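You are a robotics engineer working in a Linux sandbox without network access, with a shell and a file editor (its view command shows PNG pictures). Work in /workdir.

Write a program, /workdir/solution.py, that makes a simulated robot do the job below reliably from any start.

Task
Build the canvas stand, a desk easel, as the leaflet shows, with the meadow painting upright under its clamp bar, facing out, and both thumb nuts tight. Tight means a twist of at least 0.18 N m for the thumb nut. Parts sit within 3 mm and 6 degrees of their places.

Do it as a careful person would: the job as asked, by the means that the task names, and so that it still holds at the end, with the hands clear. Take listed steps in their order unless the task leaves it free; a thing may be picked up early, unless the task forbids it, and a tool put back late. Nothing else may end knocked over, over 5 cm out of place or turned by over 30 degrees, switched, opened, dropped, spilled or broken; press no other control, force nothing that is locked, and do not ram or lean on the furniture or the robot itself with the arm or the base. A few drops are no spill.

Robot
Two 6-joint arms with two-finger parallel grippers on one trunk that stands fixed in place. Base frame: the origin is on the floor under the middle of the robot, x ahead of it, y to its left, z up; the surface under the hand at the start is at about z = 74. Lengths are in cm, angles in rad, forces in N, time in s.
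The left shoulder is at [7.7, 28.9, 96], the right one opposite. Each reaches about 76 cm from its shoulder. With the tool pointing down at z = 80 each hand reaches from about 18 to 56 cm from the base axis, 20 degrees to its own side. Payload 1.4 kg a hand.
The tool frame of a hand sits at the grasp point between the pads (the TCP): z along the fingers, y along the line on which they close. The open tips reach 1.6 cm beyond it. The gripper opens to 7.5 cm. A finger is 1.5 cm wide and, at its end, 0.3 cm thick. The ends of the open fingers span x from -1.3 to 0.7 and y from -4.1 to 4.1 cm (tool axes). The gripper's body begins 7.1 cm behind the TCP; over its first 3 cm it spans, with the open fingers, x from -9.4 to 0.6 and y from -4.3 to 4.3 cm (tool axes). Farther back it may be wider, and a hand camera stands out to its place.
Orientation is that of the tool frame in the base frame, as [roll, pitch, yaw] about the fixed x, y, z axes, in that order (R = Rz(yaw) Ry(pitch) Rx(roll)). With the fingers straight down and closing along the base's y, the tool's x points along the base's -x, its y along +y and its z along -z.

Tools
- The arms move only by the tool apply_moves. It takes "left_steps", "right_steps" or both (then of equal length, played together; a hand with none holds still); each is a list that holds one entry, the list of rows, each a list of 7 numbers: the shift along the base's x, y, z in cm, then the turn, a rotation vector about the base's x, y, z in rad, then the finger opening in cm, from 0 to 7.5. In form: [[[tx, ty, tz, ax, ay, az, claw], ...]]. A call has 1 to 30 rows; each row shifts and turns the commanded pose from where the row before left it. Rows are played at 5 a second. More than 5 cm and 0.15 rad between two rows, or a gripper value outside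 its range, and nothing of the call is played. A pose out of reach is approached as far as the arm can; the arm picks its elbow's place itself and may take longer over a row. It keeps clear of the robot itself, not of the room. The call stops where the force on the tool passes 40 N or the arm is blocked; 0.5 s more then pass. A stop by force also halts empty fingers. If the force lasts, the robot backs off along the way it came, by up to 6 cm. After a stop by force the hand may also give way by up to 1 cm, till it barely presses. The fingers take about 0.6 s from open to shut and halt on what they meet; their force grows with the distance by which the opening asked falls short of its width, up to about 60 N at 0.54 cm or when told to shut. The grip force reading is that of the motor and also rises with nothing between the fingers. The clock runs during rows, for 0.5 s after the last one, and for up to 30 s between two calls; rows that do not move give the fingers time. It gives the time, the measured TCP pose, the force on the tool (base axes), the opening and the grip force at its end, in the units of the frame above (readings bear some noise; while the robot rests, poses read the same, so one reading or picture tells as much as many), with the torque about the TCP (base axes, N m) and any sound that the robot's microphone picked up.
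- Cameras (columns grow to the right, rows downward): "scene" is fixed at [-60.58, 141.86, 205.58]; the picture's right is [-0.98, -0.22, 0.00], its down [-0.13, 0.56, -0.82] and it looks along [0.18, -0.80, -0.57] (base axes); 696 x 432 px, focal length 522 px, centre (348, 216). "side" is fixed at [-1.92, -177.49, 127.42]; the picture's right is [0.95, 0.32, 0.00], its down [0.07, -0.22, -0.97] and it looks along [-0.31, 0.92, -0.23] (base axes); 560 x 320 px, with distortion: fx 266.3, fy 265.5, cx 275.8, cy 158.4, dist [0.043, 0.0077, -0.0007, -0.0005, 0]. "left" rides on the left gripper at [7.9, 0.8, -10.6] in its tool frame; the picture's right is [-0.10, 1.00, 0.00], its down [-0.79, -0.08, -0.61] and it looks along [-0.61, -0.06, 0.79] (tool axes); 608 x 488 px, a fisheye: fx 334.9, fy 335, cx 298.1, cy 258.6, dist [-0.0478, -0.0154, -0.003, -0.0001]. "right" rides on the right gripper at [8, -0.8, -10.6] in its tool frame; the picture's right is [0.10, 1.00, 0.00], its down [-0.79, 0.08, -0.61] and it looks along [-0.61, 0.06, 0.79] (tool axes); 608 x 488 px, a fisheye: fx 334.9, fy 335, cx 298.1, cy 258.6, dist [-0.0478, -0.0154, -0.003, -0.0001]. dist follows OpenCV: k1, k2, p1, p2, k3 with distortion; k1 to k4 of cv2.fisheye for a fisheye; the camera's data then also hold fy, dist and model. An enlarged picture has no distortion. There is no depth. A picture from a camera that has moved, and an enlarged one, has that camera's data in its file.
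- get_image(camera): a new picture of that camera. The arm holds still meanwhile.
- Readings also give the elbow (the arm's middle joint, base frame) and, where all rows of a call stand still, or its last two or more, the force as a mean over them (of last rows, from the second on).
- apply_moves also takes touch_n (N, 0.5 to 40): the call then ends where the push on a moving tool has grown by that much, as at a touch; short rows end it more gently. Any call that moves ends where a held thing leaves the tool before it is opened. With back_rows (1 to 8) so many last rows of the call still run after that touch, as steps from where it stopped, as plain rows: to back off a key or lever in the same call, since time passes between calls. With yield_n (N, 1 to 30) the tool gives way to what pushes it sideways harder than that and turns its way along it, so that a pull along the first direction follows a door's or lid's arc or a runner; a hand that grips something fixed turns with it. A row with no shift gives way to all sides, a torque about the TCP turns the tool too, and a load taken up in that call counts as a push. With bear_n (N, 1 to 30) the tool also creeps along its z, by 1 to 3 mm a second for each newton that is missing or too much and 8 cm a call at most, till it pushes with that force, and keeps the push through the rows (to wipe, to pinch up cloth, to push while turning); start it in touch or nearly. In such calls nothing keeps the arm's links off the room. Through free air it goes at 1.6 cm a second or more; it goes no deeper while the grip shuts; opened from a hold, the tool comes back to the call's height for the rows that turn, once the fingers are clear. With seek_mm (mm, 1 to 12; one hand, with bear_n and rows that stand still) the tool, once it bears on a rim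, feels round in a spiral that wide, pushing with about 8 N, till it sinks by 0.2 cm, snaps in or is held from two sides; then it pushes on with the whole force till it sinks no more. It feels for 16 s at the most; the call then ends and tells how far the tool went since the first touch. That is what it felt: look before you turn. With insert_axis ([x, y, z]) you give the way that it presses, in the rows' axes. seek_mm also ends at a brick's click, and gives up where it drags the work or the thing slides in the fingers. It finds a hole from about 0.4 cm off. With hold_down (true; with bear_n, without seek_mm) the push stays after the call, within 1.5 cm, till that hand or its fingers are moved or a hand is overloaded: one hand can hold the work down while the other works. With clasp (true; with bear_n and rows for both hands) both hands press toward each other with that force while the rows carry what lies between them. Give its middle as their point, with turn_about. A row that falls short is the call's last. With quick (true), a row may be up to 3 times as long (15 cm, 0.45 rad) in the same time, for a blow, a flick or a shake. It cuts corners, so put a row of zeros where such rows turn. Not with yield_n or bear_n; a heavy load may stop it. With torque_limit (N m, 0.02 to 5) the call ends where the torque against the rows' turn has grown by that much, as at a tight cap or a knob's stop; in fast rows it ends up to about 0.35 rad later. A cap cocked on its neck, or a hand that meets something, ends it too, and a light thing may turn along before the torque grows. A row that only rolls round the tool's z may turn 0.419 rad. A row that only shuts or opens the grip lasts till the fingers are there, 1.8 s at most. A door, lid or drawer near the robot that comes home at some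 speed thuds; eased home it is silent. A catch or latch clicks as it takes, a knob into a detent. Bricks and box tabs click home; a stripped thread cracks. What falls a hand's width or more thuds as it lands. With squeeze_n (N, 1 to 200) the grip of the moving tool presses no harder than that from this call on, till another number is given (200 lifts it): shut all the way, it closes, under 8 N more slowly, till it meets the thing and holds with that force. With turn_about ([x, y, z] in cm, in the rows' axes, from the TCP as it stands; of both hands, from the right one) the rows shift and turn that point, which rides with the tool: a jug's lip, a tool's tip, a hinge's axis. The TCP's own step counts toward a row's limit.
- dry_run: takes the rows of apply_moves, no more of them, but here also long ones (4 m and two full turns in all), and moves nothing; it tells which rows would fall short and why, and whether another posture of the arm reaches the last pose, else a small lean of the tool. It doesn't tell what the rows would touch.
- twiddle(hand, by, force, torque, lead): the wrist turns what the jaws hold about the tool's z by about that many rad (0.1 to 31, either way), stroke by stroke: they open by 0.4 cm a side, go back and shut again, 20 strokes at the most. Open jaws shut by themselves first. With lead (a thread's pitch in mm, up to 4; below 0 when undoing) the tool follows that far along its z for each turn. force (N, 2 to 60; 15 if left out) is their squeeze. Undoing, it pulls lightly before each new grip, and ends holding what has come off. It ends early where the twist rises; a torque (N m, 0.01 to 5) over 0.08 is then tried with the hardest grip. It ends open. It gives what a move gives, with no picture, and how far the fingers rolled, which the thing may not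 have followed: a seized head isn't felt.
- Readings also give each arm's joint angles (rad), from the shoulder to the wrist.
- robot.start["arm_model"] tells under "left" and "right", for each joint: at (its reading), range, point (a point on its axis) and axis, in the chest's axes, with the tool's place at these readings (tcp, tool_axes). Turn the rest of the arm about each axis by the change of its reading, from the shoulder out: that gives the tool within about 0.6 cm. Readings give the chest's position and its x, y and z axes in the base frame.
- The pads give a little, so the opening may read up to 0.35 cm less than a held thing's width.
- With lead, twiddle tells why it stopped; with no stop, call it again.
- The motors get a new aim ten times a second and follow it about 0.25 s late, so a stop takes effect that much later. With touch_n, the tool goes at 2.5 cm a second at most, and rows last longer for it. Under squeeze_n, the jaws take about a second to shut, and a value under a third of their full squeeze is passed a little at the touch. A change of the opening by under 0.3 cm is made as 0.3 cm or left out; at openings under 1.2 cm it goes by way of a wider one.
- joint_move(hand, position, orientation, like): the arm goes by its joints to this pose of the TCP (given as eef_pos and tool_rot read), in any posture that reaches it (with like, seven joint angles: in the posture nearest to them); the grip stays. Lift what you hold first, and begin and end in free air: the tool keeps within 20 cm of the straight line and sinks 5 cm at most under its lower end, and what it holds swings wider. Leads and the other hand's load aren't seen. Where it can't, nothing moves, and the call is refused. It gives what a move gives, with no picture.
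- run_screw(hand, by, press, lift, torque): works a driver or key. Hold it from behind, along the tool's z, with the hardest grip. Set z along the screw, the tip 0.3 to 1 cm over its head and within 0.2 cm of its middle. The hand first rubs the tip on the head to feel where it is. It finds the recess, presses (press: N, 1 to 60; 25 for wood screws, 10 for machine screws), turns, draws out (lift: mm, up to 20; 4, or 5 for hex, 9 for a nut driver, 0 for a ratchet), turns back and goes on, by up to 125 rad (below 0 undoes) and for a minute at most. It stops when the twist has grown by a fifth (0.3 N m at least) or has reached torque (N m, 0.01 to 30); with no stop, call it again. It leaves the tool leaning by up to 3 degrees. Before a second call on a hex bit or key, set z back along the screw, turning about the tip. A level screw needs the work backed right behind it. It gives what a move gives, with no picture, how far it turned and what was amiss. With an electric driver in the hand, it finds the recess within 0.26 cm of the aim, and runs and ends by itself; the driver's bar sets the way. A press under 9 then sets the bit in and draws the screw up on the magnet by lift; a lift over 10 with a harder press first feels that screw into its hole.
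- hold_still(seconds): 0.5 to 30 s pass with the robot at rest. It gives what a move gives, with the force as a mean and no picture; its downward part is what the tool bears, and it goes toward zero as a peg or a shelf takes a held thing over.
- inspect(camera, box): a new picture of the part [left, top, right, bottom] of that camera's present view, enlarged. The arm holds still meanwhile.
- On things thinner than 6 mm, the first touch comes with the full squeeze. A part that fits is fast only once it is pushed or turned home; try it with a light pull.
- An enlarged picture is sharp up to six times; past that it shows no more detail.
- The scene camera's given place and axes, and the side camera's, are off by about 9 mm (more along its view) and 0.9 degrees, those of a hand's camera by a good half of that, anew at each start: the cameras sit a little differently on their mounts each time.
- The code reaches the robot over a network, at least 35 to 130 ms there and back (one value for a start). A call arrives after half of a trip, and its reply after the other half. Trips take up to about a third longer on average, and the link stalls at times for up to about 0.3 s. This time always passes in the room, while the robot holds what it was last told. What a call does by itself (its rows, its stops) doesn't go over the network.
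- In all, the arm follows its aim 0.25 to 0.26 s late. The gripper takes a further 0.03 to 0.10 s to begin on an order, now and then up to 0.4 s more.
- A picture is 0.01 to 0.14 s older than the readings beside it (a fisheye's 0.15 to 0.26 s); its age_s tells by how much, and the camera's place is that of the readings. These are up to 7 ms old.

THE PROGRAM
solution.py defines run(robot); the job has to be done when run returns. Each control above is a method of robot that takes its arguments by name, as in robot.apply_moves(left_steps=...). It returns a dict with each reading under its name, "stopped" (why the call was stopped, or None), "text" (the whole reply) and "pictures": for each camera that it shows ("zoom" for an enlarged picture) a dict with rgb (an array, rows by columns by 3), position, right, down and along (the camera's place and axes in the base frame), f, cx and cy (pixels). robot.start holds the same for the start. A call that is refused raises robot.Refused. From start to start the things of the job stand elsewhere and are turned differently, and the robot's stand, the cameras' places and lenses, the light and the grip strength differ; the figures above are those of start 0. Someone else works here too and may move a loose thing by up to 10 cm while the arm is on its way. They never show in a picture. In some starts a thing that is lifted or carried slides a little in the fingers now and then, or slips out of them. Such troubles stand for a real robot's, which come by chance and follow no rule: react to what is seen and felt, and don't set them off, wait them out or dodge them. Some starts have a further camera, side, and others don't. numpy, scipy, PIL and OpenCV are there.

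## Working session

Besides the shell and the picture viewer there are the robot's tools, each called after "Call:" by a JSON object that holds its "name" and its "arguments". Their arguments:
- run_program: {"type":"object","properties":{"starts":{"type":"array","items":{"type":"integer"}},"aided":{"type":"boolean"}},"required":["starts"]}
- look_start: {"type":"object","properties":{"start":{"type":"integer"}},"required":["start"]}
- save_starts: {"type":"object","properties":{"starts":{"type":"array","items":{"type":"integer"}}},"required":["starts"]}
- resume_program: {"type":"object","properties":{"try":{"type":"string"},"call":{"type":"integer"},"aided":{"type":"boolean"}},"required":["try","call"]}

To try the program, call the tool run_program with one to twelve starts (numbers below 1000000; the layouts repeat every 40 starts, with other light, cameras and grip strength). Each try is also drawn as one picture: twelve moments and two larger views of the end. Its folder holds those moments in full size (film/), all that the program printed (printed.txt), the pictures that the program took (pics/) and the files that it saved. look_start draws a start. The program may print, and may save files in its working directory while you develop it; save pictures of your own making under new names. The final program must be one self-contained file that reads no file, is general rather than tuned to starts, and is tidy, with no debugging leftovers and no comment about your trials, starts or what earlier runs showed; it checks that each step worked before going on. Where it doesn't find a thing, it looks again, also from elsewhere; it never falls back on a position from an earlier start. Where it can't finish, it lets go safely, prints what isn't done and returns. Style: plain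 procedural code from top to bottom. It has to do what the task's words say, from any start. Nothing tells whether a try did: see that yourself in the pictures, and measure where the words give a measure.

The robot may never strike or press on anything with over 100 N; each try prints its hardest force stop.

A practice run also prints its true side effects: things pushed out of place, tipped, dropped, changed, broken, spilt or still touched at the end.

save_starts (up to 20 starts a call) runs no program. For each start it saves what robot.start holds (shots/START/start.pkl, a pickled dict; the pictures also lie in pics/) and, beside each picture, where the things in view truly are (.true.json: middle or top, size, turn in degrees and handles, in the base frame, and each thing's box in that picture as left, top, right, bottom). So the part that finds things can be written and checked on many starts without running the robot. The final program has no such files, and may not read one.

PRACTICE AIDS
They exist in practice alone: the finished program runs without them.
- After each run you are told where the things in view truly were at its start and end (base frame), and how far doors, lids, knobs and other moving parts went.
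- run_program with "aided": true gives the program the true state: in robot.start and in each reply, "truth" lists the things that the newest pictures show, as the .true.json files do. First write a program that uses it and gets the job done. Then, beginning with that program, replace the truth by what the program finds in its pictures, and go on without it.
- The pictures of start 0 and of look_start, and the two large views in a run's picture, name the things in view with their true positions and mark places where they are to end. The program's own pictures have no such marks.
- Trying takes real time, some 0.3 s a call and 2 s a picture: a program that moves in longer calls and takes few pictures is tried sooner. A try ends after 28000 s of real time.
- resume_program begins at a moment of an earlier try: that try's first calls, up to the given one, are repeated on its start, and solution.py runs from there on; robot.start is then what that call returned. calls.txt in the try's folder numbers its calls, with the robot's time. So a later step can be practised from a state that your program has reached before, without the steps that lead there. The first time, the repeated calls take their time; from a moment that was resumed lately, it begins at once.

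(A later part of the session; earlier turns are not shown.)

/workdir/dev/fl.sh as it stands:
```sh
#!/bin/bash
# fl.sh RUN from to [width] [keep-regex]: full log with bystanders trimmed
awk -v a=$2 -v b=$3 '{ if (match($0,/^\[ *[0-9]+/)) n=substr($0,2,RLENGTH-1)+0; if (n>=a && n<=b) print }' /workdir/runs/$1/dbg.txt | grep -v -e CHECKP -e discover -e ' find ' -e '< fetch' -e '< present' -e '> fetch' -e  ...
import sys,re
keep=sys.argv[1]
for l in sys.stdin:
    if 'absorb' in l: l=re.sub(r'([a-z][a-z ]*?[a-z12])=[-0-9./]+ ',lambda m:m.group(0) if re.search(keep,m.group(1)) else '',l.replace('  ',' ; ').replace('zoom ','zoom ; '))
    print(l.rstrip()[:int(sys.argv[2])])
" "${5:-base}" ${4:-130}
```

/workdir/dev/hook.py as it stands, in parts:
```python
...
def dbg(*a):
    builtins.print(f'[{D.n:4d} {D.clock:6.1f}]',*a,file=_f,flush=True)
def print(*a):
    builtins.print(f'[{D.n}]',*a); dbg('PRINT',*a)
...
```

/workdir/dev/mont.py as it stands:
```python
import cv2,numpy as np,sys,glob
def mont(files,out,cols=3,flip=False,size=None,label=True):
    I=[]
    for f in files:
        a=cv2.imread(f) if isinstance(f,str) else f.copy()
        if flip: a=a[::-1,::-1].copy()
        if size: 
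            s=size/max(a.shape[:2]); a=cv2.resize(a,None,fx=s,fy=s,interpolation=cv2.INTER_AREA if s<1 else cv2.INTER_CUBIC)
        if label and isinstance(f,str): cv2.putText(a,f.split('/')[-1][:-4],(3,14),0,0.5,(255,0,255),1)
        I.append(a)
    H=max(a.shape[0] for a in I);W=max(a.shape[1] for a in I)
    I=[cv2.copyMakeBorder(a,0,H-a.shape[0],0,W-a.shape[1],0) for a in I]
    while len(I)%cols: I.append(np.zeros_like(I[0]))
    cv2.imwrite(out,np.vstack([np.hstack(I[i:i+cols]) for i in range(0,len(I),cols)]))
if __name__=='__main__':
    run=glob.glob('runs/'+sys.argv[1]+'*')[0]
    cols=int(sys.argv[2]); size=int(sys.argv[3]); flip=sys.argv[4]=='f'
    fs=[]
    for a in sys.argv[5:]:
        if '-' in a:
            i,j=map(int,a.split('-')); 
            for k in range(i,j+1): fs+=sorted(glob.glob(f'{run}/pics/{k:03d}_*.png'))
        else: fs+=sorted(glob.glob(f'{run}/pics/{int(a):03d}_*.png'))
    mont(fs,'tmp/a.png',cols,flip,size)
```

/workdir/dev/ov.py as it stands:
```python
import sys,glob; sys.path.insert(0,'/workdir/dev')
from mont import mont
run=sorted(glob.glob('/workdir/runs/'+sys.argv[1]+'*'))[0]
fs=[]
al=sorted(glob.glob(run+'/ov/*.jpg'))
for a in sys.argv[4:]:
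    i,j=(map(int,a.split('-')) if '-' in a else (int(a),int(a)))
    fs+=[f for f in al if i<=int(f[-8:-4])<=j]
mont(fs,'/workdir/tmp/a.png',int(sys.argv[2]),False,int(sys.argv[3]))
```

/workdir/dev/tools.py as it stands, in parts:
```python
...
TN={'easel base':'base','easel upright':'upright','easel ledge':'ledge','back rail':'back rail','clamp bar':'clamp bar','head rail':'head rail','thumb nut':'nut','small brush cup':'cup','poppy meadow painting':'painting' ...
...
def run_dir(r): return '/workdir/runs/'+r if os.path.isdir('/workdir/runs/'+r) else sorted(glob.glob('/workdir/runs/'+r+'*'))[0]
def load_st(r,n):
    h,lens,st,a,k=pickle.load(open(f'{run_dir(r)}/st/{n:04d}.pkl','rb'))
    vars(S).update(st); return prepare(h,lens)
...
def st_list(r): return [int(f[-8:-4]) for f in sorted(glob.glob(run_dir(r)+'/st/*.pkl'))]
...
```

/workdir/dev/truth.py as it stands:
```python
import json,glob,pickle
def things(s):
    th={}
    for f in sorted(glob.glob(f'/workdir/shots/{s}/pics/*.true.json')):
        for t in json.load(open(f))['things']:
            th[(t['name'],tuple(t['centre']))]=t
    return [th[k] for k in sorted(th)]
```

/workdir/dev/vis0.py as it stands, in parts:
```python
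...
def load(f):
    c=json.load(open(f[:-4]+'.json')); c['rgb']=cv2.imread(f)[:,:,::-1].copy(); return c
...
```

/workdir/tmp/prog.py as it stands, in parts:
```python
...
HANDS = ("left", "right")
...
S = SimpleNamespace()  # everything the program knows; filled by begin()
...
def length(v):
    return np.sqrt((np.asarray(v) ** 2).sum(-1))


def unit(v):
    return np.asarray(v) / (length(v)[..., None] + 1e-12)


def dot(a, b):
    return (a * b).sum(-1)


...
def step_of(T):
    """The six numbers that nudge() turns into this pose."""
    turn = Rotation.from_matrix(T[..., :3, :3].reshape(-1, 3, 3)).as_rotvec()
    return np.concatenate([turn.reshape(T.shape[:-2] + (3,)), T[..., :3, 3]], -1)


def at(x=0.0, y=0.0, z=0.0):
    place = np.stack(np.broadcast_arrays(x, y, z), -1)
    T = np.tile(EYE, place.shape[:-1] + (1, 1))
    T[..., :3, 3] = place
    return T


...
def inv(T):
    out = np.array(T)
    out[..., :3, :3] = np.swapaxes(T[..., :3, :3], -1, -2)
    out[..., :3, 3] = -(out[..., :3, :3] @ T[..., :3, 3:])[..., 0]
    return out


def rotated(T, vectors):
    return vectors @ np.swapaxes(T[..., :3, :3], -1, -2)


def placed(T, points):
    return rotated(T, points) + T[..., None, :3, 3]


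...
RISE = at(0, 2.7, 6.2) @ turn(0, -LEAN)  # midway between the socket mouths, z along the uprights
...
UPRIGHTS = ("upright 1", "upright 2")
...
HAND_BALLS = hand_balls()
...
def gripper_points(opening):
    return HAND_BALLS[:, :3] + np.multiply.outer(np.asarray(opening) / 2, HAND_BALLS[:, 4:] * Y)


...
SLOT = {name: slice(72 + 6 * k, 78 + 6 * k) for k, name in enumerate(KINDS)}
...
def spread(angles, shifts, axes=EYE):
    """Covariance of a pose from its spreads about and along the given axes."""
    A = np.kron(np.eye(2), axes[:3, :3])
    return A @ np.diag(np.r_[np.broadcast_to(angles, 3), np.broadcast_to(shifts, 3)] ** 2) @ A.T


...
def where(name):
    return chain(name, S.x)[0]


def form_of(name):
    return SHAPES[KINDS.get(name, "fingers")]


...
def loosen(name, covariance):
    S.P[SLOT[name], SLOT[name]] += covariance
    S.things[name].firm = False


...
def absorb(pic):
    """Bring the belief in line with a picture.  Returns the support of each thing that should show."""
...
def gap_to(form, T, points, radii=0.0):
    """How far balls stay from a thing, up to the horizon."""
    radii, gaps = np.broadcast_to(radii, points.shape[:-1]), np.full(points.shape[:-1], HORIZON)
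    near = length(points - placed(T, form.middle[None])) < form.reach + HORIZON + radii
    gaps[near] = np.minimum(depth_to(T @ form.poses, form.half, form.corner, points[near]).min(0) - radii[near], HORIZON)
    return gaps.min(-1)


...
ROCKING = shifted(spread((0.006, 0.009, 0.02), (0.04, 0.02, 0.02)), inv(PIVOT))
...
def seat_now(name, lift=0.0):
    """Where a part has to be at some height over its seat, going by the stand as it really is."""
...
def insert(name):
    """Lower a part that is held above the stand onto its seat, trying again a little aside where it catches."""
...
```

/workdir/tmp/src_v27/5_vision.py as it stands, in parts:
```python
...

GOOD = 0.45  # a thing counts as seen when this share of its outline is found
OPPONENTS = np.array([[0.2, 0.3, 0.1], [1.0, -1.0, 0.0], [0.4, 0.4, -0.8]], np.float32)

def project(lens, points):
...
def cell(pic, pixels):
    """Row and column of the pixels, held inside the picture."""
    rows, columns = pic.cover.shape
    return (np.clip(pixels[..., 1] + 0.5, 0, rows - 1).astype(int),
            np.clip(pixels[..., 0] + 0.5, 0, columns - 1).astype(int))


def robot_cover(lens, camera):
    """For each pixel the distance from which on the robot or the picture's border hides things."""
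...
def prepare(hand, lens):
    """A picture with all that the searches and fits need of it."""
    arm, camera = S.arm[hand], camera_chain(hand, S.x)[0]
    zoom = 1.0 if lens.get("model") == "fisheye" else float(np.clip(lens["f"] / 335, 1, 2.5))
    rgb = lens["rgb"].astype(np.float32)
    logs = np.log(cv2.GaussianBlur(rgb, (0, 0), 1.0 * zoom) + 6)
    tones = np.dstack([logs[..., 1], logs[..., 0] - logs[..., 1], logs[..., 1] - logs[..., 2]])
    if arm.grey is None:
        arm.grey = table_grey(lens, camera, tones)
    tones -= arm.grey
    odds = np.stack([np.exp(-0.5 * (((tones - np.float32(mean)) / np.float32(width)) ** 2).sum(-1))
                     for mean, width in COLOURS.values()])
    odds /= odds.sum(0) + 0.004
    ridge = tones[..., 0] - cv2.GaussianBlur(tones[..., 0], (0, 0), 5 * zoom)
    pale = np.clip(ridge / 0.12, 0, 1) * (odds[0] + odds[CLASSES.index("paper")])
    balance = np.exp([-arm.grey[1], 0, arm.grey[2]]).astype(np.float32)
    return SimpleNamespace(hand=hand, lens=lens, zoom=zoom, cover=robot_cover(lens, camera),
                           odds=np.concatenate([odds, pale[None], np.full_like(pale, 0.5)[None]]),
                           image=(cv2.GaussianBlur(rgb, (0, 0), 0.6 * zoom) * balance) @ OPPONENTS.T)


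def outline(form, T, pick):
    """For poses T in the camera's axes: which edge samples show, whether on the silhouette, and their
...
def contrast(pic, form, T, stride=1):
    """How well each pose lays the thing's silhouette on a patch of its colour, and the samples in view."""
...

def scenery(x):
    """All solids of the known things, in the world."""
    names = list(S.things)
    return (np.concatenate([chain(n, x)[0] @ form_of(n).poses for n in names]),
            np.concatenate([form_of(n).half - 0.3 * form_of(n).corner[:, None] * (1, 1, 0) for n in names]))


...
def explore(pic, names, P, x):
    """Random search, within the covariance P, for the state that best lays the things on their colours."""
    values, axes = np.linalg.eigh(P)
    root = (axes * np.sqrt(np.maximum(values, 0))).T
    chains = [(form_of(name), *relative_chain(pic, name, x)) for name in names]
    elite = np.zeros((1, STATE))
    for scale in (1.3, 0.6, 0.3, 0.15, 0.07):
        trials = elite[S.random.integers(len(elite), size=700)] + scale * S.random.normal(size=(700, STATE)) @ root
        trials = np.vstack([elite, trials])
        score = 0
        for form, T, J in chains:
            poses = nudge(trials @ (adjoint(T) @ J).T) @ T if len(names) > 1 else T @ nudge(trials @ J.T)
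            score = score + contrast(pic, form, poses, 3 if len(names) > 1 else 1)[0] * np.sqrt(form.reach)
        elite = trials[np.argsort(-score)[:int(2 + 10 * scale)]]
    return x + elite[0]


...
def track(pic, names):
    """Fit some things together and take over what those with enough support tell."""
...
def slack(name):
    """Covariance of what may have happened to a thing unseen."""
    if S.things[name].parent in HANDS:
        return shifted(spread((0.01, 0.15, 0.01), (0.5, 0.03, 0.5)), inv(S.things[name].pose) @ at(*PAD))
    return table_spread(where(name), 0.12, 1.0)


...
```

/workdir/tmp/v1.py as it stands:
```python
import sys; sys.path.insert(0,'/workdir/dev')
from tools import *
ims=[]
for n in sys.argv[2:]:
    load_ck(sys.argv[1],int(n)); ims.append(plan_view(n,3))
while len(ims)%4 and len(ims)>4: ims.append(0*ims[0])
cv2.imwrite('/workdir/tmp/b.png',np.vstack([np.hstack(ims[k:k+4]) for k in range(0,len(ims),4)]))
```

```bash
cd /workdir; python3 dev/ov.py 027_start7 3 600 395 412 413 432 455 468 469 472; python3 - <<'E'
import sys,pickle; sys.path.insert(0,'/workdir/dev')
from tools import *
log=pickle.load(open(run_dir('027_start7')+'/log.pkl','rb'))
for n,name,kw,rep in log:
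    if n in (371,375,379,391,395,412,432,455,468,472,500,783) and rep.get('truth'):
        print(n,[(t['name'][-8:],t['centre'],t['yaw'],t.get('size')) for t in rep['truth'] if TN.get(t['name']) in('painting','clamp bar','base')])
E
```

```text
371 [('sel base', [40.5, -8.6, 77.2], 115.0, [22.0, 17.0, 6.5]), ('lamp bar', [43.7, -26.5, 75.0], 4.0, [15.6, 5.1, 2.0]), ('painting', [38.6, -9.7, 88.3], 116.0, [18.0, 1.6, 13.0])]
375 [('sel base', [40.5, -8.6, 77.2], 115.0, [22.0, 17.0, 6.5]), ('lamp bar', [43.7, -26.5, 75.0], 4.0, [15.6, 5.1, 2.0]), ('painting', [38.5, -9.7, 88.3], 116.0, [18.0, 1.6, 13.0])]
379 [('sel base', [40.5, -8.6, 77.2], 115.0, [22.0, 17.0, 6.5]), ('lamp bar', [43.7, -26.5, 75.0], 4.0, [15.6, 5.1, 2.0]), ('painting', [38.5, -9.7, 88.3], 116.0, [18.0, 1.6, 13.0])]
391 [('sel base', [40.5, -8.6, 77.2], 115.0, [22.0, 17.0, 6.5]), ('lamp bar', [34.7, -11.5, 102.9], 115.0, [15.6, 5.1, 2.0]), ('painting', [38.5, -9.7, 88.3], 116.0, [18.0, 1.6, 13.0])]
395 [('sel base', [40.5, -8.6, 77.2], 115.0, [22.0, 17.0, 6.5]), ('lamp bar', [34.7, -11.5, 103.0], 115.0, [15.6, 5.1, 2.0]), ('painting', [38.5, -9.7, 88.3], 116.0, [18.0, 1.6, 13.0])]
412 [('sel base', [40.5, -8.6, 77.2], 115.0, [22.0, 17.0, 6.5]), ('lamp bar', [36.5, -10.0, 95.4], 115.0, [15.6, 5.1, 2.0]), ('painting', [38.9, -9.6, 88.4], 116.0, [18.0, 1.6, 13.0])]
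432 [('sel base', [40.5, -8.6, 77.2], 115.0, [22.0, 17.0, 6.5]), ('lamp bar', [36.7, -10.3, 95.4], 114.0, [15.6, 5.1, 2.0]), ('painting', [38.9, -9.6, 88.4], 116.0, [18.0, 1.6, 13.0])]
455 [('sel base', [40.5, -8.6, 77.2], 115.0, [22.0, 17.0, 6.5]), ('lamp bar', [36.8, -10.5, 95.4], 116.0, [15.6, 5.1, 2.0]), ('painting', [38.9, -9.7, 88.4], 117.0, [18.0, 1.6, 13.0])]
468 [('sel base', [40.5, -8.6, 77.2], 115.0, [22.0, 17.0, 6.5]), ('lamp bar', [37.0, -10.5, 95.4], 116.0, [15.6, 5.1, 2.0]), ('painting', [39.0, -9.6, 88.4], 117.0, [18.0, 1.6, 13.0])]
472 [('sel base', [40.5, -8.6, 77.2], 115.0, [22.0, 17.0, 6.5]), ('lamp bar', [36.3, -10.9, 95.2], 115.0, [15.6, 5.1, 2.0]), ('painting', [38.6, -9.8, 88.3], 116.0, [18.0, 1.6, 13.0])]
500 [('sel base', [40.5, -8.6, 77.2], 115.0, [22.0, 17.0, 6.5]), ('lamp bar', [36.3, -10.9, 95.2], 115.0, [15.6, 5.1, 2.0]), ('painting', [38.6, -9.8, 88.3], 116.0, [18.0, 1.6, 13.0])]
783 [('sel base', [40.5, -8.6, 77.2], 115.0, [22.0, 17.0, 6.5]), ('lamp bar', [36.2, -10.6, 95.2], 115.0, [15.6, 5.1, 2.0]), ('painting', [38.5, -9.9, 88.3], 115.0, [18.0, 1.6, 13.0])]
```

View /workdir/tmp/a.png

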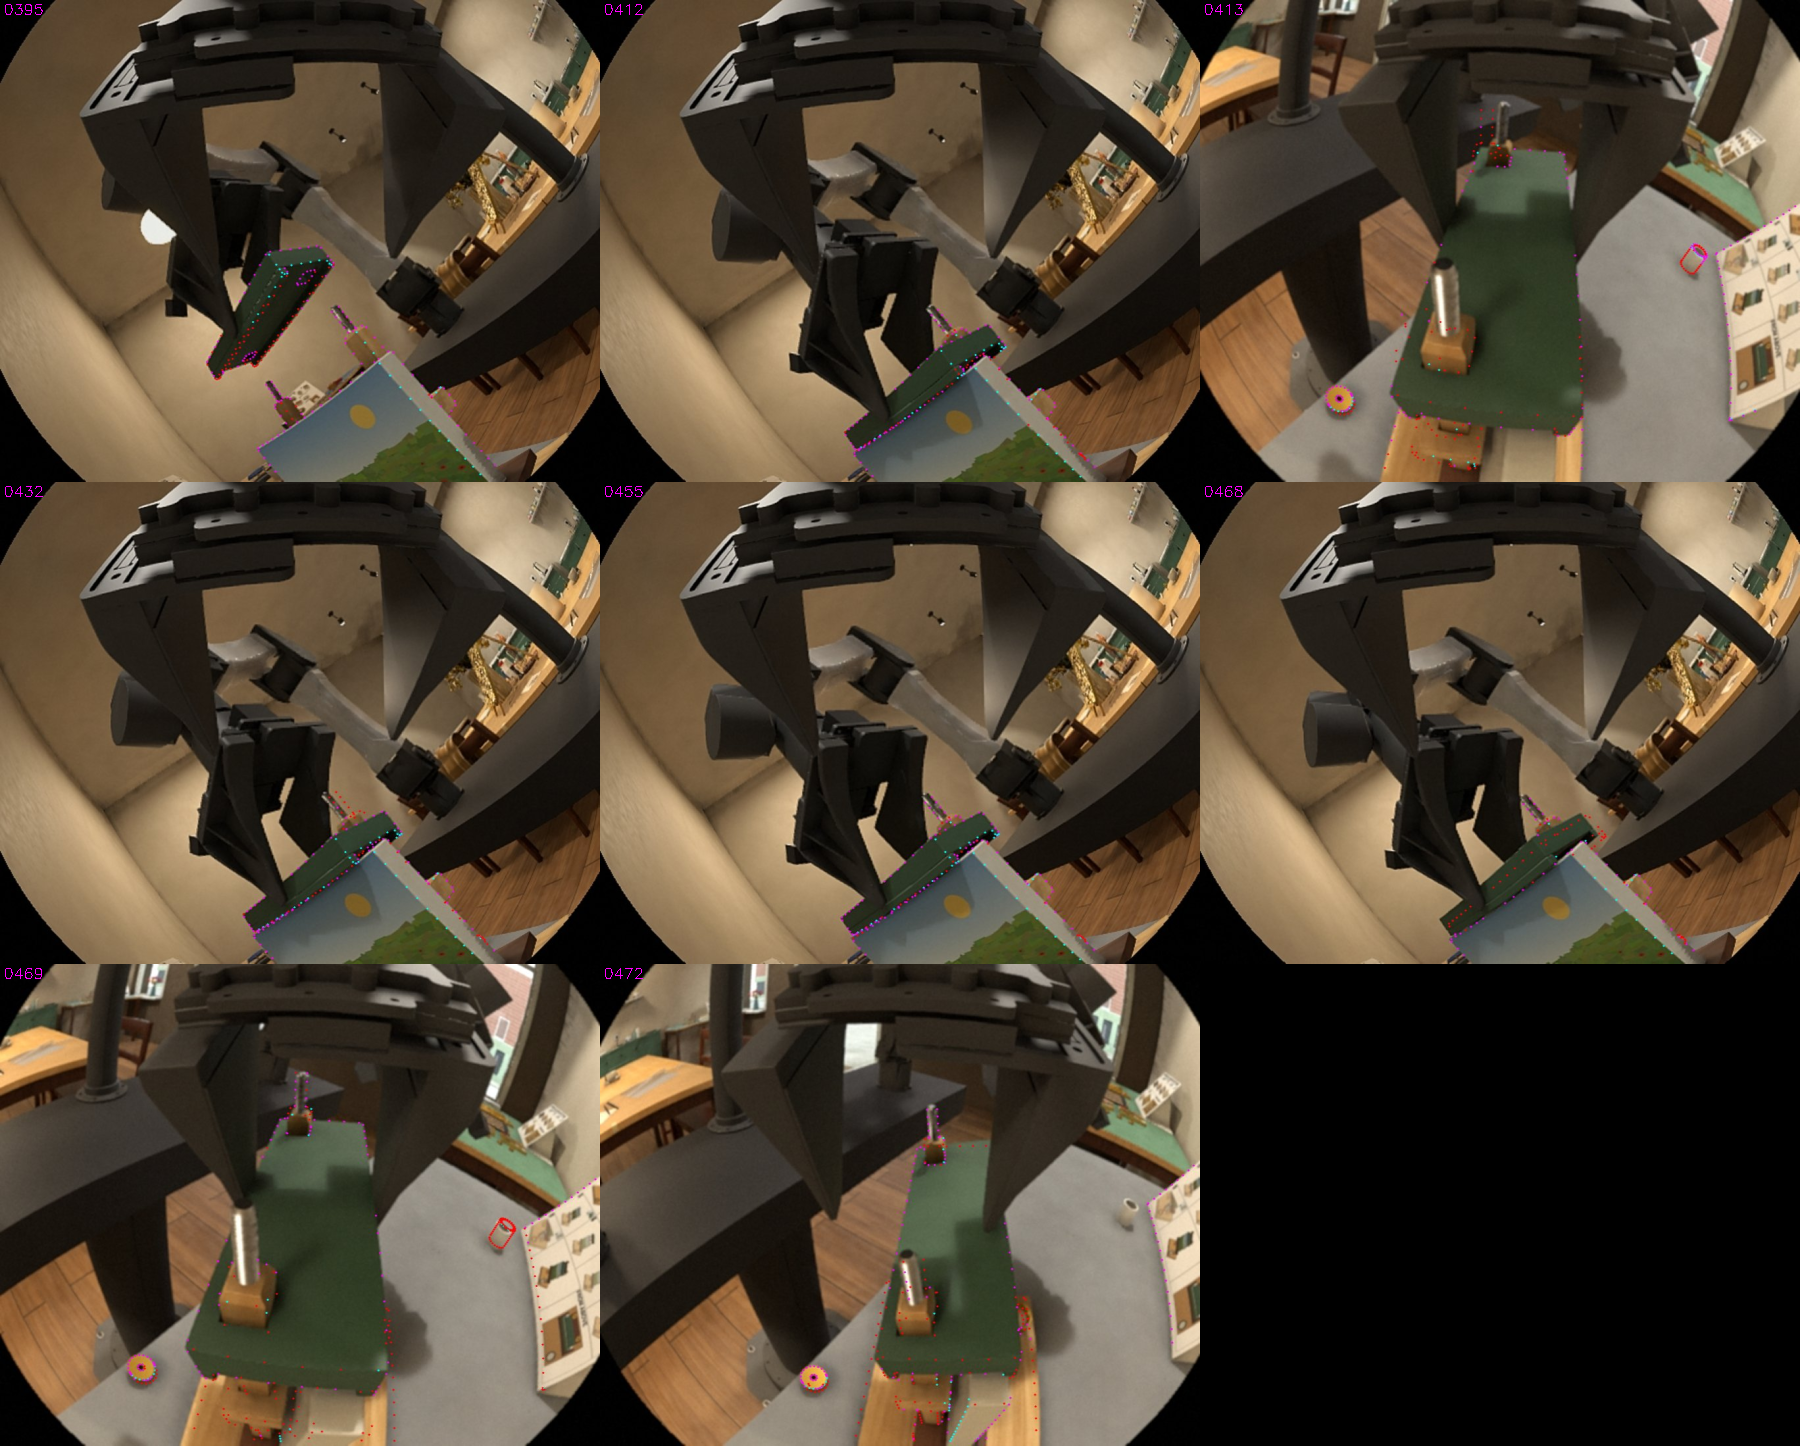

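```bash
cd /workdir; cat > tmp/e7.py <<'E'
import sys,pickle; sys.path.insert(0,'/workdir/dev')
from tools import *
for n in (398,412,432,455,468):
    pic=load_st('027_start7',n); absorb(pic); H=where('right')
    print(n,[placed(inv(H)@where(u),np.array([[0,0,23.1]]))[0].round(2) for u in UPRIGHTS],step_of(S.things['clamp bar'].pose).round(2),S.arm['right'].opening, np.degrees(step_of(inv(seat_now('clamp bar'))@where('clamp bar'))[:3]).round(1),
     (inv(where('clamp bar'))@where('painting')@at(0,-0.8,13))[:3,3], [round(gap_to(form_of(u),where(u),placed(H,gripper_points(5.1)),HAND_BALLS[:,3]),2) for u in UPRIGHTS])
ims=[]
for n in (412,468):
    pic=load_st('027_start7',n); im=pic.lens['rgb'][::-1,::-1,::-1][200:480,150:450]; ims.append(cv2.resize((255*(im/255.)**0.5).astype(np.uint8),None,fx=3,fy=3,interpolation=cv2.INTER_CUBIC))
cv2.imwrite('tmp/b.png',np.hstack(ims))
E
python3 tmp/e7.py
```

```text
398 [array([6.04, 1.15, 1.19]), array([-5.49,  1.12,  4.36])] [ 0.   -2.88 -0.    0.    1.21  1.51] 5.08 [ 0.1 -0.2  0. ] [-0.208 -3.486 -6.564] [np.float64(4.0), np.float64(4.0)]
412 [array([ 5.02,  1.73, -4.84]), array([-6.47,  1.78, -1.71])] [ 0.   -2.87 -0.    0.08  1.21  1.46] 5.08 [-1.8  0.2 -0.4] [-0.568 -3.261 -0.603] [np.float64(4.0), np.float64(1.32)]
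432 [array([ 4.68,  1.56, -4.75]), array([-6.91,  1.72, -1.67])] [ 0.   -2.87 -0.    0.    1.21  1.43] 5.08 [-1.9  0.9 -0.9] [-0.144 -3.301 -0.635] [np.float64(4.0), np.float64(1.69)]
455 [array([ 4.41,  1.46, -4.81]), array([-6.91,  1.57, -1.34])] [-0.   -2.84 -0.01 -0.06  1.2   1.42] 5.08 [-1.4  0.5 -0.5] [-0.131 -3.355 -0.691] [np.float64(3.98), np.float64(1.9)]
468 [array([ 4.21,  1.1 , -5.45]), array([-7.01,  1.16, -1.69])] [-0.   -2.83 -0.01  0.01  1.2   1.47] 5.08 [-0.2 -0.4 -0.3] [-0.156 -3.888 -0.002] [np.float64(3.79), np.float64(2.06)]
```

View /workdir/tmp/b.png

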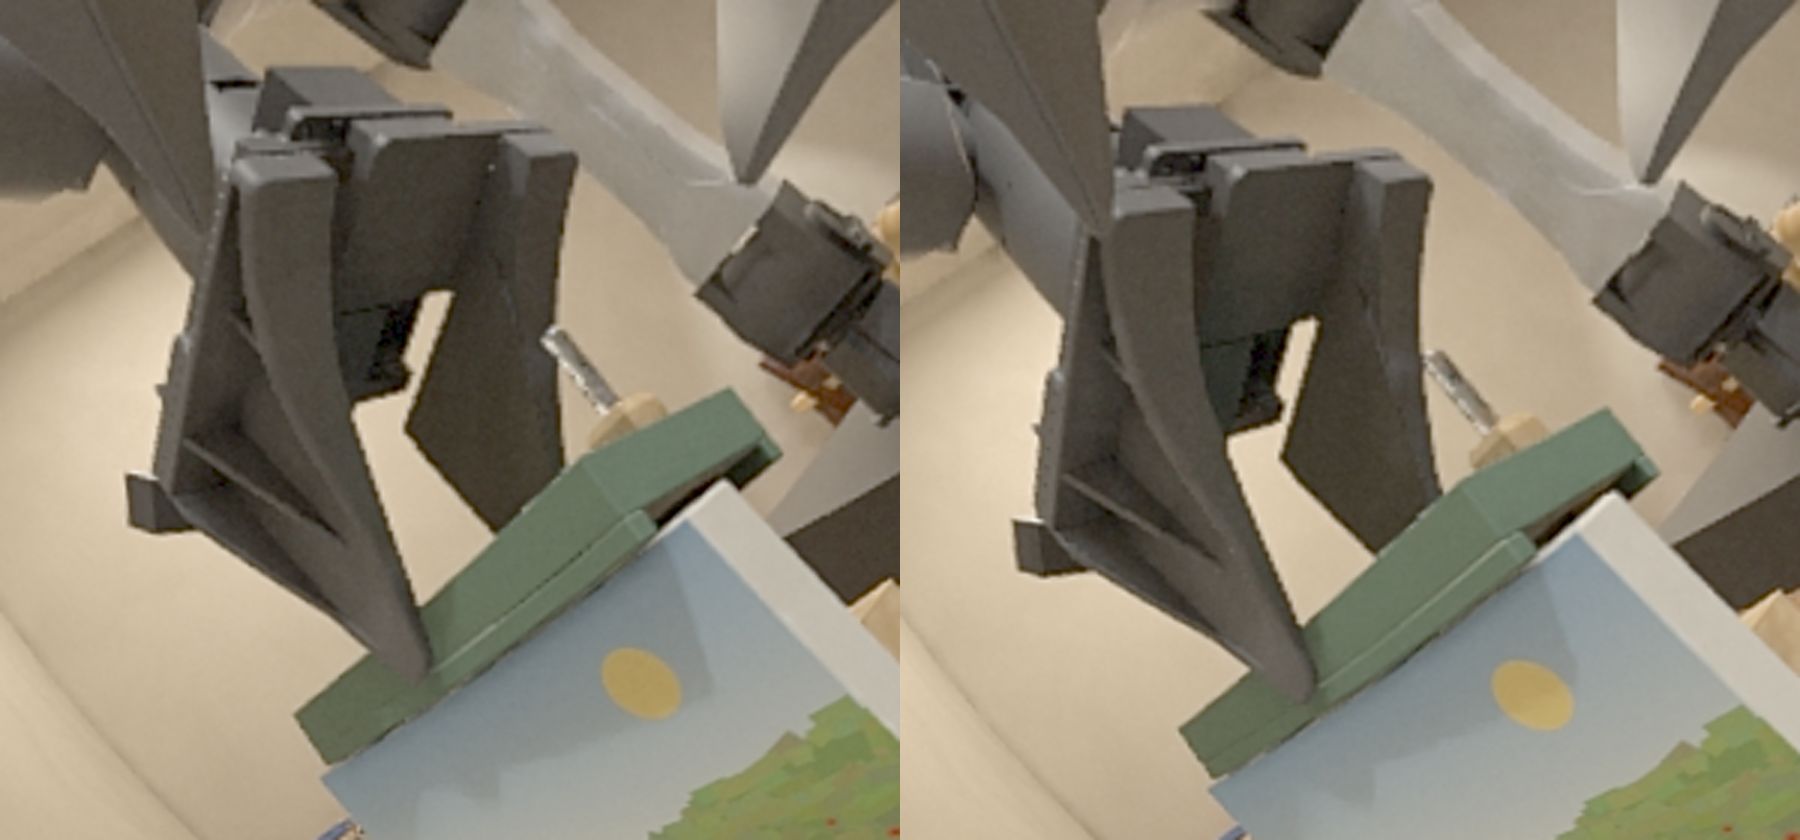

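```bash
cd /workdir; cat > tmp/e8.py <<'E'
import sys,pickle,re; sys.path.insert(0,'/workdir/dev')
from tools import *
for r in ('027_start7','027_start3','027_start4','027_start5','027_start14','027_start16','027_start21','027_start1'):
    txt=open(run_dir(r)+'/dbg.txt').read()
    n0=int(re.findall(r'\[ *(\d+)[^\n]*< let_go painting base',txt)[-1]); n1=int(re.findall(r'\[ *(\d+)[^\n]*< let_go clamp bar base',txt+'[9999 < let_go clamp bar base')[0])
    print(r,n0,n1)
    k=0
    for n in st_list(r):
        if n0<=n<=min(n1,n0+45):
            pic=load_st(r,n)
            if 'painting' not in S.things or pic.lens.get('model')!='fisheye': continue
            loosen('painting',spread(0.05,(0.3,0.4,0.03)))
            for u in UPRIGHTS: loosen(u,ROCKING*9)
            sh=absorb(pic)
            if sh.get('painting',0)>0.8:
                B=inv(where('base')@RISE); P=B@where('painting'); Pc=S.P[SLOT['painting'],SLOT['painting']]
                p=placed(P,np.array([[0,0,0],[0,0,13.]])); u=[(B@where(u)@at(z=17.9))[1,3] for u in UPRIGHTS]
                print('  ',n,pic.hand[0],round(sh['painting'],2),round(sh.get('base',0),2),'x',p[0,0].round(2),'y bot',p[0,1].round(2),'top',p[1,1].round(2),'yaw',np.degrees(step_of(P)[2]).round(1),'upr',np.round(u,2),'sd',np.sqrt(np.diag(Pc))[[0,3,4]].round(3)); k+=1
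                if k>5: break
E
python3 tmp/e8.py
```

```text
027_start7 375 472
   375 r 0.91 0.7 x -0.12 y bot -1.83 top -2.14 yaw 0.9 upr [0.41 0.34] sd [0.004 0.276 0.049]
   379 r 0.86 0.74 x -0.14 y bot -1.93 top -1.85 yaw 1.2 upr [0.71 0.49] sd [0.036 0.069 0.103]
   389 r 0.84 0.77 x -0.17 y bot -1.97 top -2.14 yaw 0.3 upr [0.67 0.49] sd [0.033 0.079 0.125]
   395 l 0.95 0 x -0.04 y bot -2.08 top -2.18 yaw 0.3 upr [0.49 0.38] sd [0.008 0.162 0.178]
   397 l 0.95 0 x -0.04 y bot -2.14 top -2.19 yaw 0.3 upr [0.46 0.4 ] sd [0.008 0.16  0.174]
   412 l 0.93 0 x -0.06 y bot -2.27 top -2.85 yaw 0.1 upr [0.53 0.51] sd [0.009 0.172 0.185]
027_start3 435 474
   438 r 0.94 0.84 x 0.08 y bot -1.94 top -1.63 yaw -0.2 upr [0.57 0.6 ] sd [0.004 0.042 0.048]
   441 r 0.88 0.7 x 0.1 y bot -2.0 top -1.86 yaw -0.8 upr [0.53 0.53] sd [0.028 0.15  0.312]
   449 r 0.85 0.77 x 0.08 y bot -2.04 top -1.94 yaw -0.9 upr [0.53 0.53] sd [0.027 0.172 0.319]
027_start4 299 339
   317 l 0.82 0.83 x 0.16 y bot -2.22 top -1.63 yaw 0.5 upr [0.52 0.83] sd [0.007 0.052 0.074]
   319 l 0.93 0.85 x 0.2 y bot -2.02 top -1.67 yaw 0.6 upr [0.46 0.73] sd [0.01  0.05  0.108]
   335 l 0.88 0.75 x 0.12 y bot -2.12 top -1.64 yaw 0.7 upr [0.61 0.66] sd [0.008 0.063 0.092]
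   339 r 0.83 0.8 x 0.01 y bot -2.01 top -1.57 yaw 0.3 upr [0.48 0.54] sd [0.006 0.141 0.175]
027_start5 696 792
   716 l 0.84 0 x 0.11 y bot -2.21 top -1.75 yaw -0.3 upr [0.38 0.27] sd [0.018 0.068 0.223]
   729 l 0.91 0 x 0.06 y bot -2.06 top -1.85 yaw 0.1 upr [0.53 0.61] sd [0.016 0.095 0.216]
   732 l 0.91 0 x 0.05 y bot -2.05 top -1.8 yaw 0.1 upr [0.53 0.61] sd [0.015 0.097 0.213]
027_start14 495 536
   514 l 0.91 0 x 0.18 y bot -2.03 top -1.84 yaw -0.7 upr [0.56 0.63] sd [0.013 0.161 0.223]
   516 l 0.94 0 x 0.11 y bot -2.07 top -1.85 yaw -0.5 upr [0.51 0.61] sd [0.013 0.126 0.199]
   532 l 0.88 0 x 0.07 y bot -2.16 top -2.13 yaw -0.1 upr [0.53 0.61] sd [0.018 0.199 0.274]
027_start16 467 505
   470 r 0.86 0.65 x -0.07 y bot -2.08 top -1.75 yaw -1.3 upr [0.54 0.57] sd [0.032 0.202 0.215]
   477 r 0.82 0.69 x 0.14 y bot -2.11 top -1.71 yaw -0.2 upr [0.57 0.6 ] sd [0.018 0.234 0.306]
   486 r 0.83 0.58 x -0.09 y bot -1.94 top -1.6 yaw -0.2 upr [0.58 0.57] sd [0.027 0.302 0.344]
   501 l 0.9 0.79 x -0.1 y bot -1.96 top -2.1 yaw 0.1 upr [0.62 0.37] sd [0.012 0.053 0.095]
027_start21 467 507
   470 l 0.88 0.7 x -0.19 y bot -2.04 top -1.56 yaw -0.3 upr [0.64 0.63] sd [0.011 0.08  0.138]
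027_start1 662 704
   665 r 0.89 0.7 x 0.31 y bot -1.97 top -1.6 yaw -0.4 upr [0.6  0.55] sd [0.007 0.055 0.089]
   668 r 0.87 0.76 x 0.23 y bot -1.99 top -1.56 yaw -0.7 upr [0.54 0.61] sd [0.037 0.172 0.113]
   675 r 0.88 0.78 x 0.21 y bot -1.99 top -1.6 yaw -0.6 upr [0.55 0.61] sd [0.036 0.171 0.104]
   682 l 0.88 0.84 x 0.22 y bot -2.08 top -1.72 yaw -0.2 upr [0.44 0.52] sd [0.007 0.06  0.081]
   684 l 0.93 0.86 x 0.19 y bot -2.12 top -1.81 yaw -0.3 upr [0.37 0.51] sd [0.007 0.056 0.076]
   685 r 0.95 0.82 x 0.19 y bot -2.0 top -1.65 yaw -0.3 upr [0.5  0.53] sd [0.004 0.045 0.231]
```

```bash
cd /workdir; python3 - <<'E'
p='src/5_vision.py'; s=open(p).read()
s=s.replace('''def scenery(x):''','''def sharpness(pic, form, T):
    """How well each pose lays the thing's silhouette along edges of the picture, whatever their colours."""
    if pic.grain is None:
        across, down = (cv2.Sobel(pic.image, -1, *order) / (pic.image[..., :1] + 15) for order in ((1, 0), (0, 1)))
        grain = np.dstack([dot(across, across), 2 * dot(across, down), dot(down, down)])
        pic.grain = cv2.GaussianBlur(grain / (grain[..., :1] + grain[..., 2:] + 0.05 / pic.zoom ** 2), (0, 0), 1.5 * pic.zoom)
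    pose, _, rim, points, across = outline(form, T, np.nonzero(length(form.out) < 1.1)[0])
    pose, points, across = pose[rim], placed(T[pose[rim]], points[rim, None])[:, 0], rotated(T[pose[rim]], across[rim, None])[:, 0]
    pixels = project(pic.lens, points)
    (u, v), spots = unit(project(pic.lens, points + 0.01 * across) - pixels).T, cell(pic, pixels)
    value = dot(pic.grain[spots], np.stack([u * u, u * v, v * v], -1)) * (pic.cover[spots] > length(points))
    return np.bincount(pose, value, len(T)) / (np.bincount(pose, None, len(T)) + 1)


def scenery(x):''')
s=s.replace("zoom=zoom, cover=robot_cover(lens, camera),","zoom=zoom, cover=robot_cover(lens, camera), grain=None,")
s=s.replace("""            score = score + contrast(pic, form, poses, 3 if len(names) > 1 else 1)[0] * np.sqrt(form.reach)
""","""            score = score + contrast(pic, form, poses, 3 if len(names) > 1 else 1)[0] * np.sqrt(form.reach)
        if len(names) == 1 and S.things[names[0]].parent in HANDS:
            score = score + W * sharpness(pic, form, poses) * np.sqrt(form.reach)
""")
s=s.replace("GOOD = 0.45","W=1\nGOOD = 0.45")
open(p,'w').write(s)
E
bash dev/build.sh; cat > tmp/e6.py <<'E'
import sys,pickle,re,glob; sys.path.insert(0,'/workdir/dev')
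from tools import *
for name,ns in (('painting',(481,483,496,499,512,515,524,527,540,560,580,600)),('ledge',(273,277,284,288,291,295,301))):
  for n in ns:
    n=min(k for k in st_list('027_start1') if k>=n)
    pic=load_st('027_start1',n); sh=absorb(pic); T0=S.things[name].pose.copy()
    before=deepcopy((S.x,S.P,S.things)); out=''
    for w,k in ((0,1),(1,1),(3,1),(1,4),(3,4)):
        S.x,S.P,S.things=deepcopy(before); G.W=w; t=time.time()
        loosen(name,slack(name)*k); s=track(pic,[name]); d=step_of(S.things[name].pose@inv(T0))
        out+=f' | {s.get(name,0):.2f} {np.degrees(d[1]):5.1f} {d[3]:4.1f} {d[5]:4.1f}'
    print(name[:4],n,pic.hand[0],'z' if pic.zoom>1 else ' ',f'{sh.get(name,0):.2f}',out,round(time.time()-t,1))
E
python3 tmp/e6.py
```

```text
pain 481 l   0.68  | 0.68   0.0 -0.0  0.0 | 0.68   0.0 -0.0  0.0 | 0.68   0.0 -0.0  0.0 | 0.69   0.0 -0.0  0.0 | 0.69   0.0 -0.0  0.0 0.3
pain 483 l   0.76  | 0.76   0.0  0.1 -0.0 | 0.76   0.0  0.1 -0.0 | 0.76   0.0  0.1 -0.0 | 0.76  -0.0  0.1 -0.0 | 0.76  -0.0  0.1 -0.0 0.3
pain 496 l   0.71  | 0.70   0.0  0.1 -0.0 | 0.70   0.0  0.1 -0.0 | 0.70   0.0  0.1 -0.0 | 0.72  -0.1  0.1 -0.0 | 0.72  -0.1  0.1 -0.0 0.3
pain 499 l   0.71  | 0.72   0.7  0.2  0.1 | 0.72   0.7  0.2  0.1 | 0.72   0.7  0.2  0.1 | 0.75   0.8  0.3  0.0 | 0.75   0.8  0.3  0.0 0.3
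pain 512 l   0.65  | 0.85  -0.1  0.0  0.0 | 0.85  -0.1  0.0  0.0 | 0.85  -0.1  0.0  0.0 | 0.86  -0.2 -0.0  0.1 | 0.86  -0.2 -0.0  0.1 0.1
pain 515 l   0.36  | 0.31   0.0 -0.0  0.0 | 0.78   0.1  1.4  0.1 | 0.76   1.0  1.4  0.2 | 0.77   0.1  1.4  0.1 | 0.73  -0.4  1.6  0.1 0.3
pain 524 l   0.71  | 0.89   0.0 -0.0  0.1 | 0.89   0.0 -0.0  0.1 | 0.89   0.0 -0.0  0.1 | 0.88   0.0 -0.1  0.1 | 0.88   0.0 -0.1  0.1 0.1
pain 527 l   0.64  | 0.66  -0.2  0.1 -0.0 | 0.77  -2.8  0.3 -0.0 | 0.77  -2.8  0.3 -0.0 | 0.74  -1.2  5.4  1.7 | 0.80  -1.2  0.2 -0.1 0.3
pain 541 l   0.79  | 0.83  -0.0 -0.0  0.1 | 0.83  -0.0 -0.0  0.1 | 0.83  -0.0 -0.0  0.1 | 0.80  -1.0  5.1  0.7 | 0.84   0.9 -0.0 -0.3 0.3
pain 560 l z 0.62  | 0.75   1.2 -0.0  0.1 | 0.75   1.2 -0.0  0.1 | 0.75   1.2 -0.0  0.1 | 0.81   6.2 -0.2  0.9 | 0.81   6.2 -0.2  0.9 0.3
pain 580 l   0.84  | 0.82  -0.1 -0.0 -0.0 | 0.82  -0.1 -0.0 -0.0 | 0.82  -0.1 -0.0 -0.0 | 0.86  -0.1 -0.0  0.0 | 0.86  -0.1 -0.0  0.0 0.0
pain 600 l z 0.67  | 0.79   0.8 -0.3  0.1 | 0.79   0.8 -0.3  0.1 | 0.83   0.7 -0.3  0.1 | 0.86   1.0 -0.4  0.1 | 0.86   1.0 -0.4  0.1 0.0
ledg 273 l   0.40  | 0.91   7.9  0.6  0.3 | 0.91   7.9  0.6  0.3 | 0.91   7.9  0.6  0.3 | 0.92   7.9  0.7  0.3 | 0.92   7.9  0.7  0.3 0.6
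ledg 277 l   0.07  | 0.91   8.0  0.7  0.3 | 0.90   8.0  0.7  0.2 | 0.90   8.0  0.7  0.2 | 0.89   8.0  0.7  0.3 | 0.89   7.9  0.7  0.3 0.6
ledg 284 l   0.89  | 0.89  -0.0  0.0 -0.0 | 0.89  -0.0  0.0 -0.0 | 0.89  -0.0  0.0 -0.0 | 0.90  -0.0  0.0 -0.0 | 0.90  -0.0  0.0 -0.0 0.1
ledg 288 r   0.81  | 0.87  -0.0 -0.0 -0.0 | 0.87  -0.0 -0.0 -0.0 | 0.87  -0.0 -0.0 -0.0 | 0.85  -0.1  0.1 -0.1 | 0.85  -0.1  0.1 -0.1 0.6
ledg 291 l   0.08  | 0.28   0.0 -0.0  0.0 | 0.79  12.8  1.2  0.5 | 0.77  12.8  1.2  0.5 | 0.79  12.9  1.2  0.4 | 0.79  12.9  1.2  0.4 0.6
ledg 295 l   0.09  | 0.26   0.0 -0.0  0.0 | 0.35   0.0 -0.0  0.0 | 0.30   0.0 -0.0  0.0 | 0.40   0.0 -0.0  0.0 | 0.77  12.9  1.2  0.4 0.6
ledg 301 l   0.76  | 0.75   0.0  0.0 -0.0 | 0.75   0.0  0.0 -0.0 | 0.75   0.0  0.0 -0.0 | 0.76   0.0  0.0 -0.0 | 0.76   0.0  0.0 -0.0 0.6
```

```bash
cd /workdir; bash dev/fl.sh 027_start1 736 1000 140 'nut 1' | grep -v -e 'absorb' -e glide -e claw -e '< view'| head -90; python3 tmp/v1.py 027_start1 $(ls runs/027_start1/ck_*.pkl | sed 's/.*ck_//;s/.pkl//' | sort -n | awk '$1>745' | awk 'NR%3==1' | head -6)
```

```text
[ 738 1188.1]    after sink [ 0.17 -0.15  0.12  0.17 -0.19  0.16]
[ 738 1188.1] > let_go head rail base
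[ 741 1194.0] < let_go head rail base  6.7s
[ 741 1194.0] < mount head rail  101.8s
[ 741 1194.0] > mount nut 1
[ 741 1194.0] > take right nut 1 1
[ 751 1219.7] STOPPED apply_moves stopped in row 4 (right hand): the held thing left the tool; the commanded pose is now the measured one
[ 752 1220.8] < take right nut 1 1 TROUBLE the nut 1 left the fingers
[ 752 1220.8] < mount nut 1 TROUBLE the nut 1 left the fingers
[ 752 1220.8] PRINT Setback: the nut 1 left the fingers.
[ 754 1226.1] > mount nut 1
[ 754 1226.1] > view
[ 758 1235.1] > view 15.73824115301167
[ 761 1240.4] > take right nut 1
[ 771 1258.8] STOPPED apply_moves stopped in row 4 (right hand): the held thing left the tool; the commanded pose is now the measured one
[ 772 1259.8] < take right nut 1 TROUBLE the nut 1 left the fingers
[ 772 1259.8] < mount nut 1 TROUBLE the nut 1 left the fingers
[ 772 1259.8] PRINT Setback: the nut 1 left the fingers.
[ 774 1265.1] > mount nut 1
[ 774 1265.1] > view
[ 778 1273.7] > view 15.73824115301167
[ 780 1276.9] > view 15.73824115301167
[ 782 1280.3] > view 15.73824115301167
[ 784 1284.4] > view 15.73824115301167
[ 787 1291.0] > view 15.73824115301167
[ 789 1298.2] > view 15.73824115301167
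[ 792 1301.4] > drag nut 1 right
[ 801 1333.1]    slid [-1.78  0.15] -0.16 [1.3, 1.0, 6.9]
[ 802 1335.5]    slid [-2.84 -0.07] -0.2 [4.1, 0.9, 8.2]
[ 805 1338.8] < drag nut 1 right  38.2s
[ 805 1338.8] > view 15.73824115301167
[ 808 1345.3] > take left nut 1
[ 824 1374.4] < take left nut 1  31.7s
[ 824 1374.4] > put_down nut 1
[ 830 1390.7] > let_go nut 1 table
[ 833 1394.0] < let_go nut 1 table  4.8s
[ 833 1394.0] < put_down nut 1  34.8s
[ 833 1394.0] > view 15.73824115301167
[ 836 1398.9] > take left nut 1
[ 846 1414.4] < take left nut 1  18.6s
[ 846 1414.4] > put_down nut 1
[ 851 1430.4] > let_go nut 1 table
[ 854 1433.7] < let_go nut 1 table  4.5s
[ 854 1433.7] < put_down nut 1  33.5s
[ 854 1433.7] > view 15.73824115301167
[ 856 1440.8] > view 15.73824115301167
[ 858 1446.3] > view 15.73824115301167
[ 860 1451.6] > view 15.73824115301167
[ 862 1457.5] > view 15.73824115301167
[ 864 1459.2] > view 15.73824115301167
[ 866 1468.4] > view 15.73824115301167
[ 868 1474.4] > view 15.73824115301167
[ 870 1476.0] > view 15.73824115301167
[ 872 1487.2] > view 15.73824115301167
[ 874 1492.8] > view 15.73824115301167
[ 876 1498.5] > view 15.73824115301167
[ 878 1504.2] > view 15.73824115301167
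[ 880 1510.7] > view 15.73824115301167
[ 882 1515.6] > view 15.73824115301167
[ 884 1521.0] > view 15.73824115301167
[ 886 1527.2] > view 15.73824115301167
[ 888 1533.0] > view 15.73824115301167
[ 890 1538.8] > view 15.73824115301167
[ 892 1544.5] > view 15.73824115301167
[ 894 1549.5] > view 15.73824115301167
[ 896 1555.2] > view 15.73824115301167
[ 898 1561.2] > take left nut 1
[ 910 1573.9] < take left nut 1  15.7s
[ 910 1573.9] < mount nut 1 TROUBLE no suitable grip was found for the nut 1
[ 910 1573.9] PRINT Setback: no suitable grip was found for the nut 1.
[ 911 1578.3] > mount nut 1
[ 911 1578.3] > put_down nut 1
[ 918 1594.8] > let_go nut 1 table
[ 921 1598.1] < let_go nut 1 table  4.5s
[ 921 1598.1] < put_down nut 1  30.9s
[ 921 1598.1] > view 15.73824115301167
[ 925 1604.6] > take right nut 1
[ 937 1631.1] < take right nut 1  25.8s
[ 937 1631.1] < mount nut 1 TROUBLE no suitable grip was found for the nut 1
[ 937 1631.1] PRINT Setback: no suitable grip was found for the nut 1.
[ 938 1635.3] > mount nut 1
[ 938 1635.3] > put_down nut 1
[ 944 1646.6] > let_go nut 1 table
[ 947 1649.9] < let_go nut 1 table  4.2s
[ 947 1649.9] < put_down nut 1  22.7s
[ 947 1649.9] > view 15.73824115301167
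[ 950 1655.4] > take left nut 1
[ 957 1666.7] < take left nut 1 TROUBLE the left hand does not get to the nut 1
[ 957 1666.7] < mount nut 1 TROUBLE the left hand does not get to the nut 1
[ 957 1666.7] PRINT Setback: the left hand does not get to the nut 1.
```

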